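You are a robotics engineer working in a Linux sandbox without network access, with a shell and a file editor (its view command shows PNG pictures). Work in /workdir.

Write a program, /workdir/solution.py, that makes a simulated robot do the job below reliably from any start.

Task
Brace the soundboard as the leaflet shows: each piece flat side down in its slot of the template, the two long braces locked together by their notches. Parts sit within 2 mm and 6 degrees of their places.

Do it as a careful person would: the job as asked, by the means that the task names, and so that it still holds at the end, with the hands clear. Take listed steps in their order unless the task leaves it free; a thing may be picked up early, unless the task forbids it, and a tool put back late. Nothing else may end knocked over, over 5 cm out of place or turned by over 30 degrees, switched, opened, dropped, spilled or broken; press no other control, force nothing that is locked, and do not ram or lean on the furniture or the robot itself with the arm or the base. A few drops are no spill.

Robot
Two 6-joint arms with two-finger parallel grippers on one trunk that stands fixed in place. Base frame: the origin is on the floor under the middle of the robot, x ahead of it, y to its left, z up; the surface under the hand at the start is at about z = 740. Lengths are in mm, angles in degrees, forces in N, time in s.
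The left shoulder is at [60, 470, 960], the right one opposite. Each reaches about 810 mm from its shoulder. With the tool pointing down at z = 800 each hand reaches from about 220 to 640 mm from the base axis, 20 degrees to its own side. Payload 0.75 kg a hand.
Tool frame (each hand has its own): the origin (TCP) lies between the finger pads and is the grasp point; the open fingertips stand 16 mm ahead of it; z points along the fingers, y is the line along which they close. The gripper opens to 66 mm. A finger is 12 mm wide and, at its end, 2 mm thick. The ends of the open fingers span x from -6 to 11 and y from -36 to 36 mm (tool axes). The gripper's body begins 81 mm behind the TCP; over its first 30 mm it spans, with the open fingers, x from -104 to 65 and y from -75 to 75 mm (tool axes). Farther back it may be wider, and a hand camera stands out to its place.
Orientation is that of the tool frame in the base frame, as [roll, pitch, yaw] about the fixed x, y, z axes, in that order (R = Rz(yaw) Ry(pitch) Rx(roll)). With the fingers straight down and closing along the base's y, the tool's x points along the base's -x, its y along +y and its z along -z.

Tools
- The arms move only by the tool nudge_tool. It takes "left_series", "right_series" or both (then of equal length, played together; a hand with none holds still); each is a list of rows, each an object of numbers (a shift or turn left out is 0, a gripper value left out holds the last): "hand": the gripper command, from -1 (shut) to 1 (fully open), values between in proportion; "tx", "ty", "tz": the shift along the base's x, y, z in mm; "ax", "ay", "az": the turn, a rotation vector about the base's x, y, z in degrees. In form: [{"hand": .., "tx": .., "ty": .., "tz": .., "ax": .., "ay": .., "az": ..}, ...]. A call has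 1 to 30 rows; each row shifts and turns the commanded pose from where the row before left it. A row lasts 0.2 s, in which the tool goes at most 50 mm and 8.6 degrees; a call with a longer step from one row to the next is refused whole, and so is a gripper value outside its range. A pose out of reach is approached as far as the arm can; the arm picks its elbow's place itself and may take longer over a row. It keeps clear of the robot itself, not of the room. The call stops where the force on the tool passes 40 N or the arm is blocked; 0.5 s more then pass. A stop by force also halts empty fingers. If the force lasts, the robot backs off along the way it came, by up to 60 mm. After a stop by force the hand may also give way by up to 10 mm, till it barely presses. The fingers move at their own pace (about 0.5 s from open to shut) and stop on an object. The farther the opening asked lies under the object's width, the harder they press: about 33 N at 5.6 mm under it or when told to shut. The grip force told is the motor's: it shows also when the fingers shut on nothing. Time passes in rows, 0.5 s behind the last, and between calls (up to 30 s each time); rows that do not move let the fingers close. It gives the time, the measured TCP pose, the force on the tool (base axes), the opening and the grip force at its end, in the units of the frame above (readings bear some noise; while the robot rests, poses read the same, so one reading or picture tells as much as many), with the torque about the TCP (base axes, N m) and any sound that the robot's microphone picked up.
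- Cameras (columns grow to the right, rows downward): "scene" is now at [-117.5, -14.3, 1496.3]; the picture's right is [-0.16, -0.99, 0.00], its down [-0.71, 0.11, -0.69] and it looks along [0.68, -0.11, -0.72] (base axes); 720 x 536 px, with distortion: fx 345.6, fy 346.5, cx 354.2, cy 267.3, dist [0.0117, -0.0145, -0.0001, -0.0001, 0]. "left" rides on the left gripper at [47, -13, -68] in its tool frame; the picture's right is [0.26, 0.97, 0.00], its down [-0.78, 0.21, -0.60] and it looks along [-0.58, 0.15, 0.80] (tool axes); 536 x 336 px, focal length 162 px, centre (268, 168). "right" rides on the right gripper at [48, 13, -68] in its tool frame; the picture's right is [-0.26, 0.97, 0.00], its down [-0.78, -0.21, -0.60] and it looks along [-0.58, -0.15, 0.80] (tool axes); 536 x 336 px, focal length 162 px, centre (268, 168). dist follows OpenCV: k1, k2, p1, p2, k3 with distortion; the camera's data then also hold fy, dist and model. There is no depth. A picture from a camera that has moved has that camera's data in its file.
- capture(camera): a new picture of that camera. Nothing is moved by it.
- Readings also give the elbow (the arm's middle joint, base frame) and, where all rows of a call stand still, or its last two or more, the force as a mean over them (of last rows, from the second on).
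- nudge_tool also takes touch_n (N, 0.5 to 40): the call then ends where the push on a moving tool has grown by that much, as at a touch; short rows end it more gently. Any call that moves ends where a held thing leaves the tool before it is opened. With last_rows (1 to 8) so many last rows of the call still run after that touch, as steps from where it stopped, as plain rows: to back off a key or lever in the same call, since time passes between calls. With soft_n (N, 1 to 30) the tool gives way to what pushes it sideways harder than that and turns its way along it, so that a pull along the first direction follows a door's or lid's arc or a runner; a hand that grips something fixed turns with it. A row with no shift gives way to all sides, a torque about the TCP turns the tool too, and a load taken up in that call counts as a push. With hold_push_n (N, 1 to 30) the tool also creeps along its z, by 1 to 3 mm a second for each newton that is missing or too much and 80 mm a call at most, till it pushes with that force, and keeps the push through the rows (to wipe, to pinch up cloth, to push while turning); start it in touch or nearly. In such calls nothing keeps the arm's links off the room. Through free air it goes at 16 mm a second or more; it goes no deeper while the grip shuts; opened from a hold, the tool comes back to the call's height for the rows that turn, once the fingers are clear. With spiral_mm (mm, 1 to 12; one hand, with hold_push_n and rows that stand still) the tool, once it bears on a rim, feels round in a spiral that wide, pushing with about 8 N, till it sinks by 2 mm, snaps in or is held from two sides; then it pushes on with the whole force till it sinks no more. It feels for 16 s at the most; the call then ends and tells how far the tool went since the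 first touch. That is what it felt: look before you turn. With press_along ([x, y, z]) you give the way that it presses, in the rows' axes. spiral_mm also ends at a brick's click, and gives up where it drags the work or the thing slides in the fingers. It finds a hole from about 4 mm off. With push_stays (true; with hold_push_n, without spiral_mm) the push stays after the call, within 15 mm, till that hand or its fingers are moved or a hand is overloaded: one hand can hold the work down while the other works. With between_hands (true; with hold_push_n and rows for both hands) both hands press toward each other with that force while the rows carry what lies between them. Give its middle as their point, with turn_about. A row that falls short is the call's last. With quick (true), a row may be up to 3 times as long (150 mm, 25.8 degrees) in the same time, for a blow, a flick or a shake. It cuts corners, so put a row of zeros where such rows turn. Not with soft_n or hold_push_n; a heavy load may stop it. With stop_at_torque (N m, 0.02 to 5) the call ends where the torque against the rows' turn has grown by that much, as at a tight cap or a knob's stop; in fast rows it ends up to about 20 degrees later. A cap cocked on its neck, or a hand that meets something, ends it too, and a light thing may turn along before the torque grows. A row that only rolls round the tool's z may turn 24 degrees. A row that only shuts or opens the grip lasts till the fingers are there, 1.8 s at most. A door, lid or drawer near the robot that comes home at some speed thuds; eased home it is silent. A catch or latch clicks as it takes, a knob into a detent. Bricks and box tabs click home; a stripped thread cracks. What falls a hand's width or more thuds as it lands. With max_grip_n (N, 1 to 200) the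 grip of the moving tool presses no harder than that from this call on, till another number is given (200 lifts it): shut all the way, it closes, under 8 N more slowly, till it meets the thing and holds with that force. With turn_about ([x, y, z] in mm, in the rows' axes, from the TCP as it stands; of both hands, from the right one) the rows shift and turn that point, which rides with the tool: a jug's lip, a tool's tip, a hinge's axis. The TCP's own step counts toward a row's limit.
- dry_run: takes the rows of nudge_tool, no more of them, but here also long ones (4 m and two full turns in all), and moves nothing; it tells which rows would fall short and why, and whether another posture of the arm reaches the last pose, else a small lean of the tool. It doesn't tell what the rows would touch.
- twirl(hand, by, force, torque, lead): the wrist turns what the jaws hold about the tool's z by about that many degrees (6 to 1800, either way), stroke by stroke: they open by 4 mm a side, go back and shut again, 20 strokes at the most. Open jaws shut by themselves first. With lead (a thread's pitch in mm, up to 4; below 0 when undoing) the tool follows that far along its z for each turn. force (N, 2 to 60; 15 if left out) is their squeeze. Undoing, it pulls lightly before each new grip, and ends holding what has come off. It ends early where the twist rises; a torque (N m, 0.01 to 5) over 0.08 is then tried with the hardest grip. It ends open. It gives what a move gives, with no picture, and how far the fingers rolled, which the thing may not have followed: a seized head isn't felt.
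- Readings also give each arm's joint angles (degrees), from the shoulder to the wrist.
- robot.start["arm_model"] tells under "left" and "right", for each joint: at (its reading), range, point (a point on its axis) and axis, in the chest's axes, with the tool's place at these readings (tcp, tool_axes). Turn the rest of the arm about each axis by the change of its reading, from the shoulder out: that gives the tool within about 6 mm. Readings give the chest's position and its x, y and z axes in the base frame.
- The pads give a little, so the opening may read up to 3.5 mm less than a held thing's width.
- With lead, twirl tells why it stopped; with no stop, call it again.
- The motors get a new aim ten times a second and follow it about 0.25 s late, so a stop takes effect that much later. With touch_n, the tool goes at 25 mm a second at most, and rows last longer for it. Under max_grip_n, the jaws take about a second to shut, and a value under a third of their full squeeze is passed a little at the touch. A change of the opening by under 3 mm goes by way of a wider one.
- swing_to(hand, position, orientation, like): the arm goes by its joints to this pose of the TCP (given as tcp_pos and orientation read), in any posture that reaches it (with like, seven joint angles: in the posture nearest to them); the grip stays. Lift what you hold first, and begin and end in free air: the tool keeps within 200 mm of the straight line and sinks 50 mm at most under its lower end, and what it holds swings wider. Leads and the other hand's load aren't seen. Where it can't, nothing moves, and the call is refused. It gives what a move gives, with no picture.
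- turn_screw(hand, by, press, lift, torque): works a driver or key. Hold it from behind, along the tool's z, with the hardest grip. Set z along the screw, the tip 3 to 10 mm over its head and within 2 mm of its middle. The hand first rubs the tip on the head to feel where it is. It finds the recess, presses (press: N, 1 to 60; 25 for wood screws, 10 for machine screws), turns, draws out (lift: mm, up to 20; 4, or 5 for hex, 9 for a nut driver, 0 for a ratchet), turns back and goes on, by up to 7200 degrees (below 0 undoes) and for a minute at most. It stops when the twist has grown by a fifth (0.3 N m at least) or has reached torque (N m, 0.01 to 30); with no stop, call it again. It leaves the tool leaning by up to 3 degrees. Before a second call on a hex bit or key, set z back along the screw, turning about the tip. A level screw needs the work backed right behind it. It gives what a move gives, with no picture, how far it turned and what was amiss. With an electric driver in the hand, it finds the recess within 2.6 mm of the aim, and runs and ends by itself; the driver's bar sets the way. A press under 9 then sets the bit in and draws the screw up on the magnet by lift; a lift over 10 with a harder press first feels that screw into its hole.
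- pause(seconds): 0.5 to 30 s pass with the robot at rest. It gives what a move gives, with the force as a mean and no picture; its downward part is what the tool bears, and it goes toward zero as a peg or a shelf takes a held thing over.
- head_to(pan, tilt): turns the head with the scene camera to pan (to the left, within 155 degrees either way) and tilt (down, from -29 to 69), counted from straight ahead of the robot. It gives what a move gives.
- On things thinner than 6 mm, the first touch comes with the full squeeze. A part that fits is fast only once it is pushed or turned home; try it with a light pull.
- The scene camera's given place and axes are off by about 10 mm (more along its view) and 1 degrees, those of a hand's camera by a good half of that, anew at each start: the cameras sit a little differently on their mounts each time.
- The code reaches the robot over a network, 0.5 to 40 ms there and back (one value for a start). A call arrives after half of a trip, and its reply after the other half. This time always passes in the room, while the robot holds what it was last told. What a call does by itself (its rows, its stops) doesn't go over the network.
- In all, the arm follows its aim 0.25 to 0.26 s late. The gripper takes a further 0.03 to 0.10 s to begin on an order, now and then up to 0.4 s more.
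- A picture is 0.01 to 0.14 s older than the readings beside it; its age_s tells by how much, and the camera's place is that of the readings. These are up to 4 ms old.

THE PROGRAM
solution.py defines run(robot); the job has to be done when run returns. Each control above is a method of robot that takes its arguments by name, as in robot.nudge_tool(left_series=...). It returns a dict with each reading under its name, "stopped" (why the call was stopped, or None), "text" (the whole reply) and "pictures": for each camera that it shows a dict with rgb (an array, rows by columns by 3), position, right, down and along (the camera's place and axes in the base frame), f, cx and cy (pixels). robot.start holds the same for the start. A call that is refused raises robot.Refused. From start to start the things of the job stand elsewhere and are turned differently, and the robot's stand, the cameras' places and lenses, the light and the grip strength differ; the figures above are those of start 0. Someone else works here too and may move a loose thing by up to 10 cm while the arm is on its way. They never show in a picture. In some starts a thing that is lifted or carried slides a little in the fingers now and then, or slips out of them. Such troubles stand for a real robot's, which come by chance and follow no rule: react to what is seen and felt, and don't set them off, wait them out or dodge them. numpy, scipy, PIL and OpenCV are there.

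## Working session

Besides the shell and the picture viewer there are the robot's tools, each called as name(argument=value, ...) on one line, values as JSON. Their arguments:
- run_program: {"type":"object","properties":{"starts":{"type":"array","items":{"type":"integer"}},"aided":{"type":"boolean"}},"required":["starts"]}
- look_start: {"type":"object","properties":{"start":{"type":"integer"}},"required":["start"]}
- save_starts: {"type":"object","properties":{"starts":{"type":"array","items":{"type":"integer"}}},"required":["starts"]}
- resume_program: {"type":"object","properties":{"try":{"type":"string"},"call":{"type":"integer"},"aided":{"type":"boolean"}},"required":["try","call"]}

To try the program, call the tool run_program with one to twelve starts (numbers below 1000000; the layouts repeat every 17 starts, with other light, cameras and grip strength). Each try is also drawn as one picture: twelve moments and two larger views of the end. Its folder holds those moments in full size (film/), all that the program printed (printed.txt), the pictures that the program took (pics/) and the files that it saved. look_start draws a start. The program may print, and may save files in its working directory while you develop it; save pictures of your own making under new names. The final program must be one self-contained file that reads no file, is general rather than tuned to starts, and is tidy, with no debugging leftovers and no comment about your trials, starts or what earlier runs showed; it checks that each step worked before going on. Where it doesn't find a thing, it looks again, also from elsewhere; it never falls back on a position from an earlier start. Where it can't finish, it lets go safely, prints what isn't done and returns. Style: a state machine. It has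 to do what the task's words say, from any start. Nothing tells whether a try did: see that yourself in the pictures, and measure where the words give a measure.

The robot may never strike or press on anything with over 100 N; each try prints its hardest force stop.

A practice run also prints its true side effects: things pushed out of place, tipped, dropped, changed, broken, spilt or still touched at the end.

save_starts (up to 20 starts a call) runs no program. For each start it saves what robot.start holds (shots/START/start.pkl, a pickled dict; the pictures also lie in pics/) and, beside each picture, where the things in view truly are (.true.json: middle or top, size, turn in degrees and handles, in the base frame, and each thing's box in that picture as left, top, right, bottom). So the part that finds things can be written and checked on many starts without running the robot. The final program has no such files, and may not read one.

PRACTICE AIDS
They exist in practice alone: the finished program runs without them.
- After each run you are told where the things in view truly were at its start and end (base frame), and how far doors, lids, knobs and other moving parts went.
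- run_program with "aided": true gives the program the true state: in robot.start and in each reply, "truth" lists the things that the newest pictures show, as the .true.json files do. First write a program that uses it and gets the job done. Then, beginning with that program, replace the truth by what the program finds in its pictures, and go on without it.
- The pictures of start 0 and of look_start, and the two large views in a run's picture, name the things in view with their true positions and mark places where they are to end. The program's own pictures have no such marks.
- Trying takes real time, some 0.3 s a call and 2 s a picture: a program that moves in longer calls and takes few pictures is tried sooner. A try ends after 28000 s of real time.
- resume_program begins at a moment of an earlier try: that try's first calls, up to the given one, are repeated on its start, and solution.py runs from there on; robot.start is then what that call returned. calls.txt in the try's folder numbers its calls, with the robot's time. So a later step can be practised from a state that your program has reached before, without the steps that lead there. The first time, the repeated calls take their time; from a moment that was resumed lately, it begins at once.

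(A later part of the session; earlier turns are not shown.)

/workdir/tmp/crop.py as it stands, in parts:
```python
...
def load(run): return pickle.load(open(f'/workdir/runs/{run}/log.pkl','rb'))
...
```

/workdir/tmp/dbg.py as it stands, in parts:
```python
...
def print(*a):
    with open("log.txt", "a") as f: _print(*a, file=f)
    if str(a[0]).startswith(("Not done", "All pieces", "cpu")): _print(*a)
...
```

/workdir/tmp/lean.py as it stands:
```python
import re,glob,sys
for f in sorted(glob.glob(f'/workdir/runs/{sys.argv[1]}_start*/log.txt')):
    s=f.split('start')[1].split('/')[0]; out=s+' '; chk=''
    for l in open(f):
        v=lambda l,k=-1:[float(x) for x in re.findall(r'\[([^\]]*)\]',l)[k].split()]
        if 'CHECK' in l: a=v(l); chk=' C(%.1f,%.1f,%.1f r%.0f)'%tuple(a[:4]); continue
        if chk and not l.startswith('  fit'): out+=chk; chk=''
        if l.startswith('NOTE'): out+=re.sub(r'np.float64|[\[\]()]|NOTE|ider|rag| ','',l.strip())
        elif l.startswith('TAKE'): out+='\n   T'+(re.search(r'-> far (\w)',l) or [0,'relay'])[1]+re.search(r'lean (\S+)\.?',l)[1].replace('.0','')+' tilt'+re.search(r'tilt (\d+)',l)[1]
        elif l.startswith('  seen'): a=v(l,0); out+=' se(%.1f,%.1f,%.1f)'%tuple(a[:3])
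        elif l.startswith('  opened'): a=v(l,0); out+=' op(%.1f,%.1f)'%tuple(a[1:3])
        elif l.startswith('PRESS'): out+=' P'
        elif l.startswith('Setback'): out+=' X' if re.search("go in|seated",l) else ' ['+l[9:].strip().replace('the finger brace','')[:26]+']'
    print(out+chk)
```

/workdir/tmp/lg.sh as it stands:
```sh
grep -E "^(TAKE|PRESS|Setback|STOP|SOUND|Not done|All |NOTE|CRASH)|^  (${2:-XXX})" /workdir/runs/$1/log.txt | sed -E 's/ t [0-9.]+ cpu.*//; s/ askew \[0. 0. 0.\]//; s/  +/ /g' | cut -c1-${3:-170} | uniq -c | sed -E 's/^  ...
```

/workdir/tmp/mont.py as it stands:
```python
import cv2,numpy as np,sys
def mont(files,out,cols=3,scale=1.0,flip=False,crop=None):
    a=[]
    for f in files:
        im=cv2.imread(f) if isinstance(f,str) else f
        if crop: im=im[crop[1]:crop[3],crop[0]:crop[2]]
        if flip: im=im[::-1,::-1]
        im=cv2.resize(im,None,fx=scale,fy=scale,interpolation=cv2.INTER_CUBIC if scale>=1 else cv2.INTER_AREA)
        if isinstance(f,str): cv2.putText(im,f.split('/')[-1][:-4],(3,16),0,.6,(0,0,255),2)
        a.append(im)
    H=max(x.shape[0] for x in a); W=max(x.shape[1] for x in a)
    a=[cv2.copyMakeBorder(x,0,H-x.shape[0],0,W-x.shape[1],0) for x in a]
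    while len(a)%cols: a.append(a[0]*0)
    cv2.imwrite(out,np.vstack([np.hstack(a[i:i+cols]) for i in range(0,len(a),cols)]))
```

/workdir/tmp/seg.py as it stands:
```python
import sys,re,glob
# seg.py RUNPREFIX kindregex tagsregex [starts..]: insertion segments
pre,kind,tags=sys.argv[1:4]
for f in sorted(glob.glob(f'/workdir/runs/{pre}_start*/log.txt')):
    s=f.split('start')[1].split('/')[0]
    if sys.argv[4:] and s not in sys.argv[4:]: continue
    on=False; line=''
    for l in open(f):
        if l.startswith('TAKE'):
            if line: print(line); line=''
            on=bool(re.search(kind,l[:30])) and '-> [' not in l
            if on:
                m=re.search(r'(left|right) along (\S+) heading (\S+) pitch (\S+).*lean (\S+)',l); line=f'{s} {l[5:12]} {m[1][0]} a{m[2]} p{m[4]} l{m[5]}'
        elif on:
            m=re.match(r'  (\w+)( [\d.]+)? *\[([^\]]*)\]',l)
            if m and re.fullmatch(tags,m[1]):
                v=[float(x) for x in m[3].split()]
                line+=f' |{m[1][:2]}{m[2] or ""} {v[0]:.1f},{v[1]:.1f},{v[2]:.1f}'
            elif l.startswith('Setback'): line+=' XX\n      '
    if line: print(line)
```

```bash
cd /workdir && python tmp/seg.py 018 "lapped" "hover|landed|slid|flat" 2>&1 | cut -c1-260 | head -40; bash tmp/lg.sh 018_start43 "hover|landed|slid|flat|CHECK|touch|drawn" 150 | grep -A32 "TAKE lapped" | head -50
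```

```text
36 lapped  r a0 p10 l0 |ho 0.5,1.3,19.0 |la 1.8,1.4,1.3 |sl 11.0 1.6,1.5,0.2 |fl 0.0,0.4,-0.8
39 lapped  r a0 p10 l0 |ho 0.3,0.9,19.1 |la -0.0,0.9,2.6 |sl 7.5 0.2,0.8,2.1 |fl -1.2,0.3,1.0
40 lapped  r a0 p35 l0 |ho 0.0,1.1,18.9 |la -0.4,0.7,3.1 |sl 2.5 -1.2,-0.5,2.9 |fl -1.3,-1.0,1.6 XX
       |sl 3.5 2.8,0.1,0.2
41 lapped  r a0 p10 l0 |ho -0.2,0.4,19.6 |la 1.1,1.1,-0.2 |sl 9.0 1.3,1.1,-0.3 |fl 0.4,-0.4,-0.9
43 lapped  r a0 p10 l0 |ho -0.1,1.0,19.7 |la -0.9,1.0,4.8 |sl 3.5 -0.4,-1.2,4.7 |fl -0.9,-1.2,3.0 XX
       |sl 1.5 -0.7,-0.5,2.4 XX
       |sl 2.5 -0.6,-0.2,2.0 XX
      
43 lapped  r a0 p20 l0 |ho 0.2,0.5,19.1 |la 1.4,2.3,2.3 |sl 3.5 1.3,0.1,2.0 |fl -0.7,0.3,0.6 XX
       XX
       |sl 3.5 0.4,0.9,1.1 XX
      
43 lapped  r a0 p20 l0 |ho 0.7,1.2,19.4 |la -0.7,1.7,5.7 |sl 6.0 -1.6,0.3,5.0 |fl -1.2,-0.5,3.4 XX
       |sl 1.5 4.0,-1.7,0.2 XX
       XX
      
43 lapped  r a0 p20 l0 |ho -0.3,1.4,19.6 |la -1.0,1.1,5.3 |sl 7.5 -1.2,0.5,5.4 |sl 2.5 -0.8,0.6,5.2 |fl -0.5,0.8,2.0 XX
       |sl 2.5 1.4,-14.0,4.3 XX
       |sl 3.5 -1.7,2.5,2.4 XX
      
43 lapped  r a0 p20 l0 |ho -0.3,1.7,19.4 |la 0.8,1.5,2.3 |sl 6.0 1.4,0.4,1.8 |fl -0.4,0.7,0.4 XX
       |sl 2.5 2.9,-1.1,1.2 XX
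       |sl 2.5 -2.4,0.6,1.1 XX
      
44 lapped  r a0 p10 l0 |ho -0.0,1.8,19.9 |la 0.4,1.3,2.1 |sl 4.5 0.3,0.1,1.4 |fl -0.1,-0.4,-0.5
45 lapped  r a0 p20 l0 |ho 0.5,1.3,20.0 |la 1.1,1.1,1.6 |sl 7.5 1.2,0.8,-0.0 |fl 0.3,-0.3,-0.9
46 lapped  r a0 p35 l0 |ho -0.4,0.2,20.1 |la -0.5,0.6,2.6 |sl 3.5 -0.9,-0.3,2.3 |fl -1.0,-0.6,0.2
47 lapped  r a0 p10 l0 |ho -0.5,1.3,19.7 |la 0.9,0.7,0.6 |sl 11.0 1.2,1.3,0.3 |fl -0.4,-0.1,-0.7
48 lapped  r a0 p28 l0 |ho -0.1,0.4,19.3 |la -0.2,1.4,2.6 |sl 6.0 0.7,0.3,0.4 |fl -0.6,-0.8,-0.1
49 lapped  r a0 p28 l0 |ho -0.9,0.5,21.6 |la 0.1,1.8,2.2 |sl 7.5 0.8,0.7,0.2 |fl -1.2,-0.5,-0.4
50 lapped  r a0 p10 l0 |ho 0.4,0.7,19.9 |la 1.0,0.6,0.8 |sl 6.0 1.0,0.4,0.8 |fl 0.4,-0.5,-0.9 XX
      
TAKE lapped long brace [516.1 261. 740.4] yaw -1 tilt 0 left along 0 heading 0 pitch 0 open 21 -> [337. 8. 740.] lean 0 call 291
TAKE lapped long brace [334.9 9. 740.2] yaw -91 tilt 0 right along 0 heading 180 pitch 10 open 21 -> lapped long brace lean 0 call 314
 hover [-0.11 0.96 19.69 7.85 0.18 -0.14] F [12. 11.8 -2.4] open 6.6 call 334
 landed [-0.9 1.03 4.79 8.05 0.39 -0.17] F [-4.9 -4.7 6.3] open 6.6 call 335
 slid 3.5 [-0.4 -1.21 4.72 8.06 0.19 -0.16] F [-4.2 -8.8 7.5] open 6.6 call 338
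 flat [-0.89 -1.21 3.01 -0.02 0.03 0.27] F [ 2.9 2.5 14.6] open 6.6 call 339
 CHECK lapped long brace side 1.4 [0.05 0.07 6.04 6.06] blur 0.58 share 0.95 2 [ 1.32 -0.24 3.06 0.14 -1.17 0.05]
 CHECK lapped long brace side 1.2 [-0.11 -0.07 6.29 6.32] blur 0.38 share 0.95 3 [ 1.19 -0.29 3.11 0.22 -1.26 -0.02]
 CHECK lapped long brace side 1.1 [-0.17 -0.03 6.18 6.32] blur 0.37 share 0.91 4 [ 1.07 -0.58 3.08 -1.06 -1.25 -0.07]
Setback: the lapped long brace isn't seated
PRESS lapped long brace right [26. 0. 16.] [ 1.07 -0.58 3.08 -1.06 -1.25 -0.07] call 351
 touch [ 0.8 -0.15 1.53 0.11 -0.07 -0.15] F [2.7 3.4 5.8] open 0.0 call 356
 slid 1.5 [-0.74 -0.52 2.35 0.07 -0.47 -0.35] F [2.4 2.6 6.9] open 0.0 call 357
 drawn [-0.52 -0.52 2.81 0.06 -0.37 -0.35] F [-4. -2.4 9.2] open 0.0 call 358
 CHECK lapped long brace side 0.7 [-0.98 -0.69 0.35 0.64] blur 2.23 share 1.00 2 [-0.37 -0.08 -0.17 -2.08 -0.27 0.24]
 CHECK lapped long brace side 1.4 [0.08 0.24 3.74 3.9 ] blur 0.42 share 0.96 3 [ 1.33 -0.17 1.99 -1.15 -0.72 0.21]
 CHECK lapped long brace side 1.3 [-0.14 -0. 4.14 4.27] blur 0.27 share 0.97 4 [ 1.31 -0.14 2.07 -0.96 -0.84 0.12]
Setback: the lapped long brace isn't seated
PRESS lapped long brace right [26. 0. 16.] [ 1.31 -0.14 2.07 -0.96 -0.84 0.12] call 368
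 touch [ 1.54 -0.33 1.21 0.01 0.16 -0.2 ] F [-2.8 -1.5 4.7] open 0.0 call 376
 slid 2.5 [-0.55 -0.25 2.04 0.02 -0.44 -0.21] F [3.2 1.9 5.3] open 0.0 call 378
 drawn [-0.36 -0.26 2.31 0.1 -0.44 -0.3 ] F [ 6.3 5.5 10.1] open 0.0 call 379
 CHECK lapped long brace side 0.6 [-0.97 -0.91 -0.69 -0.63] blur 2.25 share 1.00 2 [ 0.37 -0.2 -0.8 -2.03 0.01 0.17]
 CHECK lapped long brace side 1.3 [-0.23 -0.15 2.56 2.64] blur 0.41 share 0.95 3 [ 1.25 -0.11 1.21 -0.57 -0.55 0.14]
 CHECK lapped long brace side 1.3 [-0.2 -0.14 2.91 2.97] blur 0.26 share 0.96 4 [ 1.26 -0.15 1.39 -0.41 -0.61 0.09]
Setback: the lapped long brace isn't seated
TAKE lapped long brace [542.7 -58.8 756.4] yaw -136 tilt 1 right along 0 heading 180 pitch 20 open 21 -> lapped long brace lean 0 call 389
 hover [ 0.16 0.5 19.12 7.77 -0.07 0.03] F [ 7.3 9.8 -2.7] open 6.6 call 405
 landed [ 1.37 2.26 2.26 8.06 -0.06 -0.16] F [-4.2 -5. 7.5] open 6.6 call 406
 slid 3.5 [ 1.3 0.05 2.02 8.36 -0.25 -0.17] F [-1.3 -7.6 7.4] open 6.6 call 409
 flat [-0.66 0.28 0.64 0.02 -0.01 0.16] F [-2.4 -0.4 9.5] open 6.6 call 410
 CHECK lapped long brace side 0.7 [-0.4 -0.3 2.96 3.05] blur 0.65 share 0.94 2 [ 0.68 0.15 1.33 0.67 -0.66 0.11]
 CHECK lapped long brace side 0.7 [-0.5 -0.45 3.37 3.42] blur 0.42 share 0.96 3 [ 0.65 -0.02 1.46 0.36 -0.76 0. ]
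 CHECK lapped long brace side 0.6 [-0.39 -0.37 3.35 3.38] blur 0.29 share 0.95 4 [ 0.57 -0.12 1.49 -0.18 -0.73 -0.05]
Setback: the lapped long brace isn't seated
PRESS lapped long brace right [26. 0. 16.] [ 0.57 -0.12 1.49 -0.18 -0.73 -0.05] call 422
 touch [-0.78 0.08 0.85 0.22 -0.13 0.13] F [-4.6 -5.2 3.3] open 0.3 call 428
 drawn [-0.47 -0.01 1.41 0.22 -0.13 0.13] F [-2.8 -3. 10. ] open 0.3 call 429
 CHECK lapped long brace side 0.9 [-0.69 -0.49 -0.48 -0.28] blur 2.22 share 1.00 2 [-0.03 -0.09 -0.48 -1.54 0.04 0.33]
 CHECK lapped long brace side 0.8 [-0.02 0.08 2.87 2.98] blur 0.41 share 0.95 3 [ 0.82 -0.16 1.48 -0.73 -0.57 0.26]
 CHECK lapped long brace side 0.9 [-0.15 -0.07 3.16 3.24] blur 0.27 share 0.95 4 [ 0.83 -0.15 1.55 -0.58 -0.65 0.21]
Setback: the lapped long brace isn't seated
PRESS lapped long brace right [26. 0. 16.] [ 0.83 -0.15 1.55 -0.58 -0.65 0.21] call 439
 touch [1.78 0.07 1.27 0.02 0.04 0.04] F [-3.2 -2.7 5.3] open 0.0 call 448
 slid 3.5 [ 0.44 0.94 1.13 -0.12 -0.16 0.33] F [-2. -2. 5.1] open 0.0 call 451
 drawn [ 0.86 0.98 1.45 -0.01 -0.06 0.33] F [-1.7 -1.6 8.7] open 0.0 call 452
 CHECK lapped long brace side 1.0 [-0.99 -0.81 -0.53 -0.34] blur 2.22 share 1.00 2 [-0.01 -0.23 -0.67 -1.3 0.09 0.31]
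 CHECK lapped long brace side 0.9 [0.05 0.11 2.73 2.78] blur 0.41 share 0.95 3 [ 0.87 -0.3 1.42 -0.37 -0.53 0.24]
 CHECK lapped long brace side 0.9 [-0.08 -0.02 3.13 3.2 ] blur 0.27 share 0.96 4 [ 0.91 -0.37 1.56 -0.46 -0.63 0.16]
Setback: the lapped long brace isn't seated
```

```bash
cd /workdir && sed -n 1,40p src/d_template.py | cut -c1-170; cat src/e_solid.py | sed -n 1,95p | cut -c1-170 | grep -v "^$" | head -90
```

```text
# ----------------------------------------------------------------------------
# The template. Its frame lies on the floor of the slots where the long braces
# cross; x runs to the neck.
# ----------------------------------------------------------------------------

BENCH_Z = 740.0
BOARD_Z = 752.0
FLOOR_Z = 755.0
SLOT_DEPTH, SLOT_PLAY = 2.8, 0.5
BOARD_BOX = (-258.0, 208.0, -165.0, 165.0)
NOTCH_AT = 26.0
SOUND_HOLE = (70.0, 43.85)
OUTLINE = (202.0, 203.2, 201.4, 191.7, 172.3, 147.2, 119.7, 98.2, 95.0,
           108.1, 134.6, 164.7, 188.3, 204.0, 213.6, 216.4, 214.8, 213.4)
OUTLINE_ANGLES = (0, 13.21, 22.97, 31.17, 38.35, 45.28, 53.32, 66.88, 83.93,
                  99.46, 111.34, 120.0, 127.98, 136.2, 144.96, 155.11, 168.48, 180)

# name: kind of piece, x, y, turn, length, width; in the leaflet's order
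SLOTS = {
    "bridge plate": ("bridge plate", -75.1, 0.0, 90, 85.1, 33.1),
    "notched long brace": ("notched long brace", -18.45, -18.45, 45, 293.5, 8.9),
    "lapped long brace": ("lapped long brace", -18.45, 18.45, -45, 293.5, 8.9),
    "long tone bar": ("long tone bar", -134.0, -13.0, 74, 197.5, 8.9),
    "short tone bar": ("short tone bar", -177.7, 17.0, 74, 141.6, 8.9),
    "far lower finger brace": ("finger brace", -11.0, 59.0, 45, 45.3, 7.9),
    "near lower finger brace": ("finger brace", -11.0, -59.0, -45, 45.3, 7.9),
    "far upper finger brace": ("finger brace", 93.0, 53.0, 0, 45.3, 7.9),
    "near upper finger brace": ("finger brace", 93.0, -53.0, 0, 45.3, 7.9),
    "flat neck brace": ("flat neck brace", 157.0, 0.0, 90, 121.1, 19.0),
    "thick cross bar": ("thick cross bar", 128.0, 0.0, 90, 171.3, 11.9),
}
ORANGE = np.array([160.0, 95.0, 55.0])


def slot_pose(name):
    return flat_pose(*SLOTS[name][1:3], 0, SLOTS[name][3])


def outline(count):
    """Points round the template's edge, and the outward normals there."""
# ----------------------------------------------------------------------------
# The shape of a hand and its arm, in convex parts
# ----------------------------------------------------------------------------
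MOUNT = {"left": twist([47.7, -12.6, -68, -31.13, -23.97, 72.44]),
         "right": twist([47.5, 12.6, -67, -25.67, -33.37, 100.8])}
FINGERTIP = np.array([3.0, 0.0, 17.1])
PAD_GAP, TIP_HALF_WIDTH = 0.33, 4.9
# Cuts through a finger: z, least x, greatest x, thickness
FINGER_END = ((17.1, -1.95, 7.9, 1.9), (2.1, -4.4, 11.2, 7.6))
FINGER = (FINGER_END[0], (-34, -12, 17.5, 27), (-45, -18, 27, 29), (-81, -22, 24, 24))
def box(low, high):
    return np.array([[x, y, z] for x in (low[0], high[0]) for y in (low[1], high[1]) for z in (low[2], high[2])], float)
def finger_part(cuts, opening, sign):
    return np.array([[x, sign * (opening / 2 + PAD_GAP + y), z]
                     for z, x0, x1, thickness in cuts for x in (x0, x1) for y in (0, thickness)])
def finger_parts(opening):
    return [finger_part(cuts, opening, sign) for cuts in zip(FINGER, FINGER[1:]) for sign in (1, -1)]
def body_parts(side):
    """The fingers' rail, the bracket across it, the wrist and the camera."""
    return [box((-34, -77, -115), (34, 77, -81)), box((-106, -27, -150), (34, 27, -81)),
            box((-45, -45, -230), (45, 45, -135)), apply(MOUNT[side], box((-21, -21, -25), (21, 21, 0)))]
def arm_parts(side, q):
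    _, elbow, wrist, _ = links(side, q)
    return [apply(elbow, box((-45, -40, -45), (FOREARM + 20, 40, 45))),
            apply(elbow @ turn("y", 90 - q[2]), box((-ELBOW_OFFSET - 40, -55, -UPPER_ARM), (0, 55, 20)))]
def filled(corners, counts):
    """A lattice of points through a part with eight corners."""
    points = corners.reshape(2, 2, 2, 3)
    for axis, count in enumerate(counts):
        points = np.linspace(points.take(0, axis), points.take(1, axis), count, axis=axis)
    return points.reshape(-1, 3)
@lru_cache(maxsize=200)
def finger_points(opening):
    return np.vstack([filled(finger_part(FINGER_END, opening, sign), (6, 5, 2)) for sign in (1, -1)]
                     + [filled(part, (6, 4, 3)) for part in finger_parts(opening)[:4]])
@lru_cache(maxsize=2)
def body_points(side):
    return np.vstack([filled(*part) for part in zip(body_parts(side), ((6, 13, 2), (12, 5, 2), (4, 4, 3), (3, 7, 2)))])
def shadow(view, parts):
    """The pixels that these parts, given in the base frame, may cover."""
    mask = np.zeros(view.hidden.shape, np.uint8)
    for corners in parts:
        local = apply(inverse(view.pose), filled(corners, (6, 6, 6)))
        local = local[local[:, 2] > 3]
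        if len(local) > 2:
            cv2.fillConvexPoly(mask, cv2.convexHull(np.int32(view.lens(local) * 8 - 4)), 1, shift=3)
    return cv2.dilate(mask, np.ones((5, 5))).astype(np.float32)
def fingertip_edges(view, opening, reach):
    """Points of the fingertips' outline, where a view posed in the tool's frame shows them, and the normals."""
    found = []
    for sign in (1, -1):
        corners = finger_part(FINGER_END, opening, sign)
        pixels = view.project(corners)
        hull = ConvexHull(pixels).vertices
        for a, b in zip(hull, np.roll(hull, -1)):
            length = norm(pixels[b] - pixels[a])
            if min(a, b) > 3 or a ^ b not in (1, 2, 4) or length < 5:
                continue
            points = corners[a] + np.linspace(0.2, 0.8, int(length / 2))[:, None] * (corners[b] - corners[a])
            normal = (pixels[b] - pixels[a])[::-1] * [1, -1] / length
            places = np.arange(-reach - 1, reach + 1.01, 0.25)
            green = sample(view.rgb[..., 1], view.project(points)[:, None] + places[:, None] * normal)
            place, height = strongest_step(green[:, 4:] - green[:, :-4], places[2:-2], reach)
            found += [(p, view.project(p) + d * normal, normal) for p, d in zip(points[height > 8], place[height > 8])]
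    return [np.array(column) for column in zip(*found)] if len(found) > 15 else None
def behind_box(low, high, eye, points):
    """Whether a box lies between the eye and each point, all in the box's frame."""
    rays = points - eye
    cuts = (np.array([low, high])[:, None] - eye) / np.where(abs(rays) < 1e-9, 1e-9, rays)
    return np.maximum(cuts.min(0).max(1), 0) < np.minimum(cuts.max(0).min(1), 1)
```

```bash
cd /workdir && python tmp/lean.py 019 | cut -c1-230; grep -h "TAKE finger" runs/018_start*/log.txt | grep -v "lean 0" | sed -E 's/ call.*//' | cut -c1-170
```

```text
100 w0.0d0.0
   Tl29 tilt0 se(0.9,1.2,0.7) op(2.7,1.4) C(0.8,1.2,0.6 r21) X P C(0.6,1.1,0.9 r23) X P C(0.6,1.3,1.6 r35) X P C(0.7,1.8,1.9 r41) X
   Tl29 tilt41 se(1.2,1.2,0.8) op(0.8,0.8) C(0.8,1.2,0.7 r22) X P C(0.6,1.1,1.0 r25) X P C(0.7,1.1,1.0 r24) X
14 w0.0d0.5
   Tl-29 tilt0 se(-1.2,-1.1,1.4) op(-3.0,3.0) C(-0.7,-2.3,1.7 r-45) X
   Tl-29 tilt45 se(-1.0,-1.1,1.7) op(-2.9,3.5) C(-0.7,-2.0,1.6 r-43) X [no hand can bring  to its ]
   Tl-29 tilt45 se(1.0,-1.4,3.0) op(-2.3,3.2) C(-0.7,-1.6,0.9 r-26) X P C(-0.5,-0.4,-0.2 r0)
15 w0.0d0.5
   Tl-29 tilt0 se(-0.9,-0.8,1.6) op(-1.8,1.0) C(-0.8,-1.4,1.2 r-32) X P C(-0.6,-3.1,2.0 r-51) X
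   Tl-29 tilt51 se(-0.9,-1.7,0.6) op(-2.8,1.7) C(-0.7,-1.3,0.8 r-24) X P C(-0.8,-0.4,-0.3 r1)
   Tu-26 tilt0 se(0.4,-0.6,2.1) op(-2.9,3.4) C(0.6,-0.2,-0.2 r-0)
31 w0.0d0.0
   Tl-29 tilt0 se(-1.2,-1.6,0.1) op(-3.0,2.7) C(-0.9,-0.1,-0.5 r-0)
   Tu-26 tilt0 se(0.8,-0.9,0.7) op(-4.1,3.4) C(0.7,-0.1,-0.2 r-0)
32 w0.0d0.0
   Tl-29 tilt0 se(-1.0,-1.2,0.6) op(-1.6,0.4) C(-0.8,-1.3,0.7 r-22) X P C(-0.7,-0.2,-0.1 r1) [ isn't where it should be]
   Tu-26 tilt0 [the fingers missed ] [no hand can bring  to its ]
   Tu-26 tilt0 se(1.1,-1.2,0.6) op(-3.2,1.4) C(0.8,-0.2,-0.2 r-0)
48 w0.25d0.0
   Tl-29 tilt0 se(-0.9,-1.6,0.7) op(-4.6,3.7) C(-0.8,-1.5,0.8 r-25) X P C(-0.6,-1.3,1.1 r-26) X P C(-0.6,-2.3,1.6 r-36) X P C(-0.7,-3.0,1.2 r-45) X
   Tl-29 tilt45 se(-1.1,-1.5,0.5) op(-4.5,3.5) C(-0.8,-1.4,1.0 r-28) X P C(-0.6,-1.3,1.6 r-35) X P C(-0.7,-1.7,1.2 r-32) X
49 w0.25d0.0
   Tl-26 tilt0 se(-2.1,0.5,5.3) X se(0.7,-1.1,1.4) op(-3.9,3.5) C(0.7,-1.1,0.6 r-19) X P C(0.8,-0.4,-0.0 r0)
   Tu26 tilt0 se(-2.7,0.6,2.4) X se(0.2,2.3,1.7) op(7.8,4.7) C(-0.0,3.1,2.1 r51) X
   Tu26 tilt51 se(0.7,0.7,1.4) op(1.6,1.6) C(0.6,0.1,-0.4 r1)
65 w0.25d0.5
   Tl-29 tilt0 se(-1.2,-1.3,0.5) op(-5.0,3.9) C(-0.7,-2.1,1.6 r-42) X [no hand can bring  to its ] [no hand can bring  to its ] [no hand can bring  to its ]
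66 w0.0d0.5
   Tl-26 tilt0 se(-1.2,-0.8,0.6) op(-1.9,1.3) C(-0.6,-1.1,0.5 r-19) X P C(-0.7,-0.0,-0.4 r1)
   Tu-26 tilt0 se(3.1,2.7,3.3) X se(-0.9,-1.6,1.0) op(-3.0,3.5) C(0.3,-0.5,-0.3 r-1)
82 w0.25d0.5
   Tl-29 tilt0 se(-0.9,-1.3,0.6) op(-3.4,4.1) C(-0.7,-1.1,0.6 r-19) X P C(-0.5,0.3,-0.2 r1)
   Tu-26 tilt0 se(1.4,-1.4,0.4) op(-4.2,3.2) C(0.8,-0.9,0.8 r-20) X P C(0.8,-0.3,-0.4 r0)
83 w0.25d0.0
   Tl-29 tilt0 se(-0.8,-1.1,1.4) op(-4.2,4.3) C(-0.8,-1.3,1.1 r-30) X P C(-0.7,-1.4,1.5 r-35) X P C(-0.7,-1.6,1.6 r-39) X
   Tl-29 tilt39 se(-0.9,-1.2,1.6) op(-3.7,4.3) C(-0.8,-1.6,1.1 r-30) X P C(-0.7,-1.3,1.7 r-36) X P C(-0.7,-2.2,2.0 r-46) X
   Tl-29 tilt46 se(-0.9,-1.0,1.0) op(-2.1,1.9) C(-0.8,-1.3,1.2 r-32) X
99 w0.25d0.5
   Tl-29 tilt1 se(-0.9,-1.1,1.0) op(-3.9,4.2) C(-0.8,-1.3,0.6 r-21) X P C(-0.7,-0.4,-0.4 r1)
   Tu-26 tilt0 se(1.2,-1.3,0.5) op(-3.6,3.0) C(0.8,-0.2,-0.3 r-0)
TAKE finger brace [ 609.7 -475.3  740.1] yaw 145 tilt 0 right along 0 heading 180 pitch 10 open 20 askew [0. 0. 0.] -> far lower finger brace lean -13.5
TAKE finger brace [ 551.4 -471.7  739.7] yaw 128 tilt 0 right along 0 heading 180 pitch 10 open 20 askew [0. 0. 0.] -> far lower finger brace lean -13.5
TAKE finger brace [ 604.1 -484.1  740. ] yaw 73 tilt 0 right along 0 heading 0 pitch 20 open 20 askew [0. 0. 0.] -> far upper finger brace lean -13.5
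TAKE finger brace [ 524.9 -373.3  739.8] yaw 133 tilt 0 right along 0 heading 180 pitch 10 open 20 askew [0. 0. 0.] -> far lower finger brace lean -13.5
TAKE finger brace [ 642.3 -446.3  739.9] yaw 169 tilt 0 right along 0 heading 180 pitch 10 open 20 askew [0. 0. 0.] -> far lower finger brace lean -17.0
TAKE finger brace [ 739.1 -452.4  739.9] yaw 24 tilt 0 right along 0 heading 0 pitch 28 open 25 askew [ 7.  0. 13.] -> far upper finger brace lean -13.5
TAKE finger brace [ 521.3 -476.1  739.6] yaw 8 tilt 0 right along 0 heading 0 pitch 0 open 20 askew [0. 0. 0.] -> far lower finger brace lean 13.5
TAKE finger brace [ 636.6 -336.   740.1] yaw 172 tilt 0 right along 0 heading 180 pitch 10 open 20 askew [0. 0. 0.] -> far lower finger brace lean -29.0
TAKE finger brace [ 603.9 -376.6  740. ] yaw 31 tilt 0 right along 0 heading 0 pitch 10 open 20 askew [0. 0. 0.] -> far upper finger brace lean -13.5
TAKE finger brace [ 633.2 -436.1  740.1] yaw 107 tilt 0 right along 0 heading 180 pitch 10 open 20 askew [0. 0. 0.] -> far lower finger brace lean -29.0
TAKE finger brace [372.3 -74.  739.7] yaw -90 tilt 0 right along 0 heading 180 pitch 0 open 20 askew [0. 0. 0.] -> far lower finger brace lean 29.0
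TAKE finger brace [ 572.  -491.5  739.7] yaw 156 tilt 0 right along 0 heading 180 pitch 0 open 20 askew [0. 0. 0.] -> far lower finger brace lean -13.5
```

```bash
cd /workdir && bash tmp/lg.sh 018_start44 "grasp|down" 170 | head -14; echo; bash tmp/lg.sh 015_start10 "grasp|down" 170 | head -8; ls runs/018_start44 | head -20; ls runs/018_start44/pics | head -60 | tr '\n' ' '; cat tmp/c2.py
```

```text
Setback: the bridge plate isn't where it should be
TAKE bridge plate [ 391.7 -361.1 751.7] yaw 145 tilt 47 right along 0 heading 180 pitch 20 open 45 askew [-20. 0. 7.] -> [395. -22. 758.] lean 0 call 63
 grasp [-0.99 0.08 -1.99 -0.2 -0.18 -0.12] F [ 0. 2.7 11.5] open 44.3 call 71
Setback: the fingers missed the bridge plate
TAKE bridge plate [ 397.7 -354.1 740.1] yaw 147 tilt 0 right along -20 heading 180 pitch 10 open 45 -> bridge plate lean 0 call 87
 grasp [0. 0.17 0.2 0.23 0.05 0.15] F [-4.3 -1.4 1.3] open 45.4 call 95
TAKE notched long brace [474.1 188. 740.4] yaw 2 tilt 0 left along -20 heading 0 pitch 28 open 21 -> notched long brace lean 0 call 130
 grasp [ 0.37 -0.16 0.05 -0.08 0.08 -0.01] F [-3.5 3.8 -0.5] open 21.0 call 138
TAKE lapped long brace [510. 244.5 740.3] yaw 2 tilt 0 left along -20 heading 0 pitch 0 open 21 -> [295. 18. 740.] lean 0 call 170
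 grasp [-0.6 -0.14 0.49 0.02 -0.22 0.15] F [-2.5 1.4 1.2] open 21.0 call 177
 down [0.77 0.73 0.47 0.19 0.01 0.31] F [-1.4 3.7 7.8] open 6.5 call 184
TAKE lapped long brace [296.5 17.2 740. ] yaw -90 tilt 0 right along 0 heading 180 pitch 10 open 21 -> lapped long brace lean 0 call 192
 grasp [-0.35 0.04 -0.16 -0. -0.23 0.1 ] F [1.5 1.3 2.1] open 21.0 call 200
TAKE long tone bar [448.8 282.7 740.4] yaw 179 tilt 0 left along 0 heading 180 pitch 10 open 21 -> long tone bar lean 0 call 231

     17 Setback: the bridge plate isn't where it should be
Not done: bridge plate, notched long brace, lapped long brace, long tone bar, short tone bar, far lower finger brace, near lower finger brace, far upper finger brace, nea
calls.txt
film
film.png
fit001.jpg
fit002.jpg
fit003.jpg
fit004.jpg
fit005.jpg
fit006.jpg
fit007.jpg
fit008.jpg
fit009.jpg
fit010.jpg
fit011.jpg
fit012.jpg
fit013.jpg
fit014.jpg
fit015.jpg
fit016.jpg
fit017.jpg
000_left.json 000_left.png 000_right.json 000_right.png 000_scene.json 000_scene.png 003_scene.json 003_scene.png 006_left.json 006_left.png 008_left.json 008_left.png 011_left.json 011_left.png 015_left.json 015_left.png 018_left.json 018_left.png 020_left.json 020_left.png 024_left.json 024_left.png 030_right.json 030_right.png 032_right.json 032_right.png 035_right.json 035_right.png 039_right.json 039_right.png 042_right.json 042_right.png 044_right.json 044_right.png 048_right.json 048_right.png 052_scene.json 052_scene.png 056_right.json 056_right.png 062_right.json 062_right.png 066_right.json 066_right.png 071_scene.json 071_scene.png 073_right.json 073_right.png 077_right.json 077_right.png 082_right.json 082_right.png 085_right.json 085_right.png 099_scene.json 099_scene.png 102_right.json 102_right.png 106_right.json 106_right.png import sys,cv2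,numpy as np
from mont import mont
# usage: c2.py RUN:n RUN:n ... -> stack the fit pictures
ims=[]
for a in sys.argv[1:]:
    r,n=a.split(':'); im=cv2.imread(f'../runs/{r}/fit{int(n):03d}.jpg')
    ims+= [cv2.resize(im[:,i:i+660],(440,280),interpolation=cv2.INTER_AREA) for i in range(0,im.shape[1],660)][-3:]
    while len(ims)%3: ims.append(np.zeros((280,440,3),np.uint8))
mont(ims,'v.png',cols=3)
```

```bash
cd /workdir/tmp && cat > m1.py <<'E'
import cv2,numpy as np
from mont import mont
ims=[]
for n in ('056_right','062_right','066_right','073_right','077_right','082_right'):
    im=cv2.imread(f'../runs/018_start44/pics/{n}.png'); cv2.putText(im,n,(5,20),0,.6,(0,255,255),1); ims.append(im)
mont(ims,'v.png',cols=3)
E
python m1.py; python - <<'E'
import json,glob
for f in glob.glob('/workdir/shots/10/pics/000_scene.true.json'):
    d=json.load(open(f))
    for t in (d if isinstance(d,list) else d.get('things',d)):
        if 'rest' in str(t) or 'plate' in str(t): print(t)
E
sed -n 60,80p ../runs/018_start44/calls.txt | cut -c1-150
```

```text
{'name': 'bridge plate', 'centre': [409.0, -372.0, 753.0], 'size': [84.0, 32.0, 4.0], 'yaw': -35.0, 'tilt': 47, 'foot_top_z': [740.0, 766.0], 'box': [457, 254, 478, 280]}
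{'name': 'ribbed rest', 'centre': [417.0, -433.0, 747.0], 'size': [96.0, 136.0, 14.0], 'yaw': -120.0, 'tilt': 0, 'foot_top_z': [740.0, 754.0], 'box': [466, 240, 512, 290]}
60 220.6 s nudge_tool
61 227.2 s nudge_tool
62 229.9 s nudge_tool
63 229.9 s capture
64 246.6 s nudge_tool
65 246.6 s capture
66 248.1 s nudge_tool
67 249.4 s nudge_tool
68 250.2 s swing_to
69 251.9 s nudge_tool
70 252.7 s swing_to
71 254.4 s nudge_tool
72 255.7 s nudge_tool
73 256.8 s nudge_tool
74 259.0 s nudge_tool
75 261.1 s nudge_tool
76 263.1 s nudge_tool
77 269.7 s nudge_tool
78 269.7 s capture
79 277.2 s nudge_tool
80 279.5 s nudge_tool
```

View /workdir/tmp/v.png

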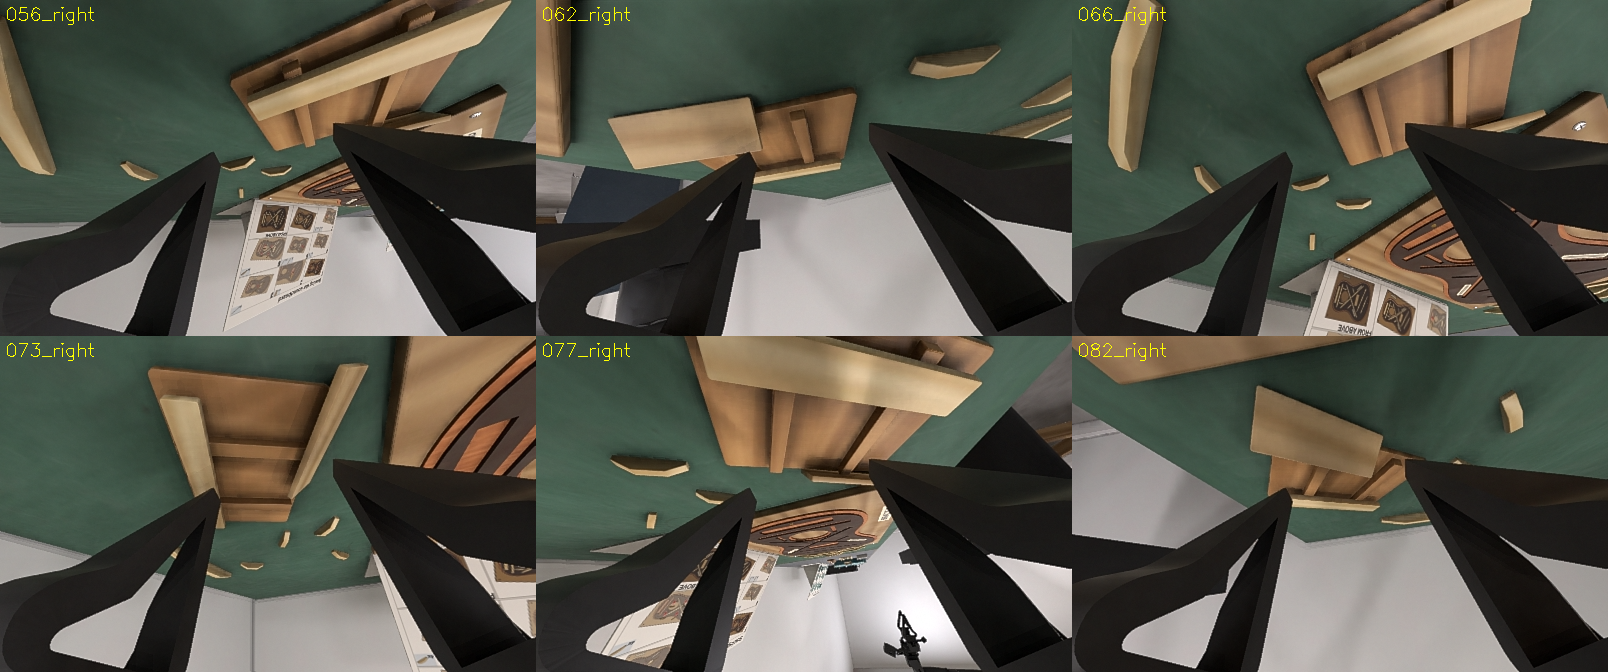

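```bash
cd /workdir/tmp && cat > m1.py <<'E'
import cv2,numpy as np
from mont import mont
ims=[]
for n in ('085_right','071_scene','099_scene','102_right'):
    im=cv2.imread(f'../runs/018_start44/pics/{n}.png')
    if 'scene' in n: im=cv2.resize(im[200:326,390:591],(536,336),interpolation=cv2.INTER_CUBIC)
    cv2.putText(im,n,(5,20),0,.6,(0,255,255),1); ims.append(im)
mont(ims,'v.png',cols=2)
E
python m1.py; grep -v "^  fit" ../runs/018_start44/printed.txt | head -20 | cut -c1-200; ls ../runs/018_start44/film | head
```

```text
All pieces are in their slots.
cpu 209 wall 2238
00_0s.png
01_92s.png
02_158s.png
03_261s.png
04_377s.png
05_569s.png
06_810s.png
07_954s.png
08_1106s.png
09_1334s.png
```

View /workdir/tmp/v.png

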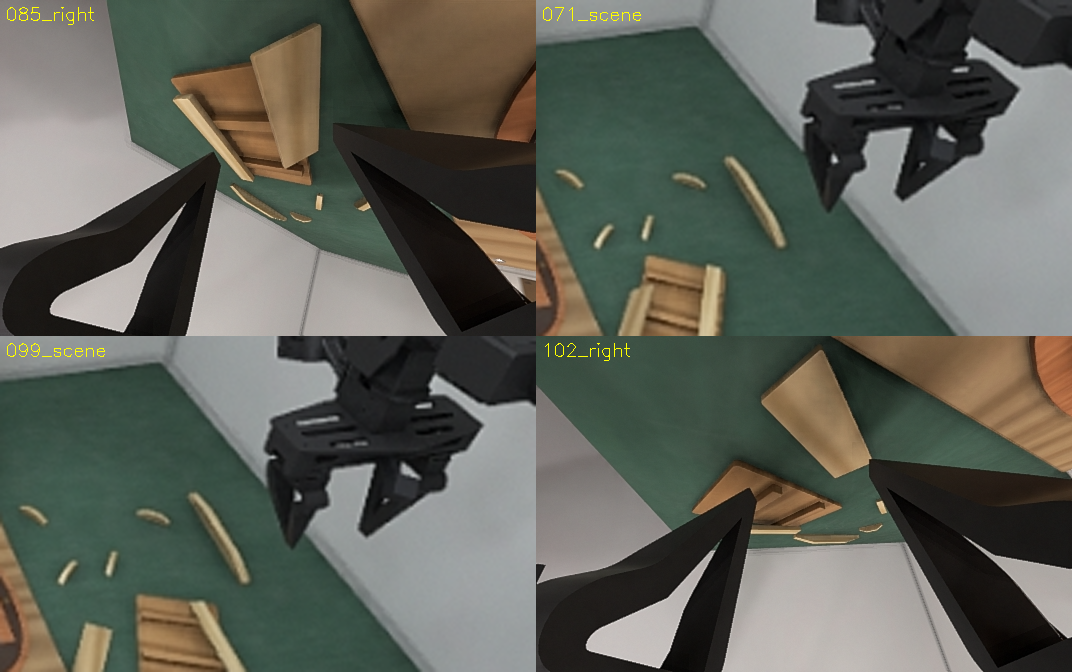

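```bash
cd /workdir && bash tmp/lg.sh 018_start49 "grasp|down|fit" 190 | head -34 | cut -c1-190
```

```text
 fit001 bridge plate [-0.28 -0.18 -0.9 -1.05 0.41 -0.12] sd [0.28 0.29 0.44 0.4 0.19 0.1 ] hits [116, 116, 116] [116, 116, 116] share 1.00 strain 3 [0, 0, 1]
 fit002 bridge plate [-0.24 -0.26 -0.98 -1.7 0.35 -0.08] sd [0.28 0.29 0.44 0.4 0.19 0.1 ] hits [116, 116, 116] [116, 116, 116] share 1.00 strain 3 [0, 0, 1]
 fit003 bridge plate [-0.31 0.26 -1.02 1.52 -0.02 -0.06] sd [0.28 0.29 0.44 0.4 0.19 0.1 ] hits [116, 116, 116] [116, 116, 116] share 1.00 strain 3 [0, 0, 1]
 fit004 bridge plate [ -0.87 -5.17 -7.2 -32.89 -1.84 1.5 ] sd [0.28 0.29 0.44 0.4 0.19 0.1 ] hits [116, 116, 116] [116, 116, 116] share 1.00 strain 25 [0, 0, 1]
TAKE bridge plate [ 574.3 -374.3 740.7] yaw 104 tilt 0 right along 30 heading 180 pitch 20 open 45 -> [471. 4. 758.] lean 0 call 50
 fit005 bridge plate [-0.02 0.01 -0.02 0.02 0.01 -0.01] sd [0.27 0.28 0.41 0.34 0.16 0.09] hits [116, 116, 116, 114] [116, 116, 116, 114] share 1.00 strain 3 [0, 0, 1, 0]
 grasp [-0.46 0.14 -1.53 -0.04 -0.38 0.13] F [1.9 2.5 9.3] open 45.3 call 59
Setback: something keeps the fingers off the bridge plate
 fit006 bridge plate [-0.07 -0.03 -0.78 -1.44 0.35 -0.08] sd [0.27 0.29 0.43 0.4 0.19 0.1 ] hits [116, 116, 116] [116, 116, 116] share 1.00 strain 3 [0, 0, 1]
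 fit007 bridge plate [-0.04 -0.09 -0.84 -1.76 0.37 -0.03] sd [0.27 0.29 0.43 0.4 0.19 0.1 ] hits [116, 116, 116] [116, 116, 116] share 1.00 strain 3 [0, 0, 1]
 fit008 bridge plate [-0.11 0.3 -0.81 1. 0.18 0.01] sd [0.27 0.29 0.43 0.4 0.19 0.1 ] hits [116, 116, 116] [116, 116, 116] share 1.00 strain 3 [0, 0, 1]
 fit009 bridge plate [ -0.19 -4.31 -6.23 -31.66 -2.79 1.75] sd [0.27 0.29 0.43 0.4 0.19 0.1 ] hits [116, 116, 116] [116, 116, 116] share 1.00 strain 23 [0, 0, 1]
TAKE bridge plate [ 574.4 -374.3 740.6] yaw 104 tilt 0 right along 10 heading 180 pitch 20 open 45 -> bridge plate lean 0 call 75
 fit010 bridge plate [-0.02 0. 0.04 0.03 0.02 0.01] sd [0.26 0.28 0.39 0.34 0.16 0.09] hits [116, 116, 116, 116] [116, 116, 116, 116] share 1.00 strain 3 [0, 0, 1, 0]
 grasp [-1.17 1.81 -4.62 -0.44 -0.08 -0.4 ] F [-0.7 -0.1 11.6] open 44.7 call 85
Setback: something keeps the fingers off the bridge plate
 fit011 bridge plate [-0.11 -0.1 -0.65 -1.54 0.49 -0.05] sd [0.27 0.29 0.43 0.41 0.19 0.1 ] hits [116, 116, 116] [116, 116, 116] share 1.00 strain 3 [0, 0, 1]
 fit012 bridge plate [-0.24 -0.12 -0.51 -1.33 0.5 -0.09] sd [0.27 0.29 0.43 0.4 0.19 0.1 ] hits [116, 116, 116] [116, 116, 116] share 1.00 strain 3 [0, 0, 1]
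 fit013 bridge plate [-0.19 0.04 -0.75 1.15 0.19 0.29] sd [0.27 0.29 0.43 0.41 0.19 0.1 ] hits [116, 116, 116] [116, 116, 116] share 1.00 strain 3 [0, 0, 1]
 fit014 bridge plate [ -0.67 -4.26 -6.04 -31.45 -2.85 1.84] sd [0.27 0.29 0.43 0.41 0.19 0.1 ] hits [116, 116, 116] [116, 116, 116] share 1.00 strain 22 [0, 0, 1]
TAKE bridge plate [ 574.5 -374.3 740.7] yaw 104 tilt 0 right along -10 heading 0 pitch 20 open 40 -> bridge plate lean 0 call 101
 fit015 bridge plate [0. 0.15 0.05 0.08 0.01 0.02] sd [0.25 0.26 0.35 0.33 0.14 0.08] hits [116, 116, 116, 116] [116, 116, 116, 116] share 1.00 strain 4 [0, 0, 1, 1]
 grasp [-1.44 -1.13 -4.23 0.44 0.01 -0.1 ] F [ 4.8 0.5 13. ] open 40.3 call 113
Setback: something keeps the fingers off the bridge plate
 fit016 bridge plate [-0.15 0.45 -0.53 -1.39 0.35 -0.09] sd [0.27 0.28 0.43 0.4 0.19 0.1 ] hits [116, 113, 116] [116, 116, 116] share 0.99 strain 3 [0, 0, 1]
 fit017 bridge plate [-0.2 0.41 -0.43 -1.25 0.44 -0.07] sd [0.27 0.28 0.43 0.4 0.19 0.1 ] hits [116, 112, 116] [116, 116, 116] share 0.99 strain 3 [0, 0, 1]
 fit018 bridge plate [ 0.01 0.5 -0.81 1.2 0.3 0.29] sd [0.27 0.28 0.43 0.4 0.19 0.1 ] hits [116, 112, 116] [116, 116, 116] share 0.99 strain 3 [0, 0, 1]
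 fit019 bridge plate [ -1.6 -6. -8.28 -34.27 -0.45 0.51] sd [0.27 0.28 0.43 0.4 0.19 0.1 ] hits [116, 112, 116] [116, 116, 116] share 0.99 strain 28 [0, 0, 1]
TAKE bridge plate [ 574.7 -374.3 740.7] yaw 103 tilt 0 right along 30 heading 180 pitch 28 open 45 -> [441. 44. 758.] lean 0 call 129
 fit020 bridge plate [-0.04 -0. 0.04 -0.06 0.05 0. ] sd [0.26 0.27 0.4 0.35 0.16 0.09] hits [116, 113, 116, 108] [116, 116, 116, 109] share 0.99 strain 4 [0, 0, 1, 0]
 grasp [ 0.41 0.51 -0.76 -0.11 0.2 -0.13] F [-6.5 -2.2 3.9] open 44.9 call 139
 down [-0.81 0.57 0.29 0.17 0.34 0.07] F [-2.1 -1.3 6.7] open 30.6 call 148
 fit021 bridge plate [-0.72 -0.39 -0.07 4.87 -0.48 0.29] sd [0.07 0.06 0.1 0.35 0.11 0.06] hits [110, 112, 112] [116, 116, 116] share 0.96 strain 3 [1, 1, 1]
 fit022 bridge plate [-1.04 -0.74 0.46 0.94 -0.38 -0.03] sd [0.07 0.06 0.1 0.35 0.11 0.06] hits [110, 112, 112] [116, 116, 116] share 0.96 strain 3 [1, 1, 1]
```

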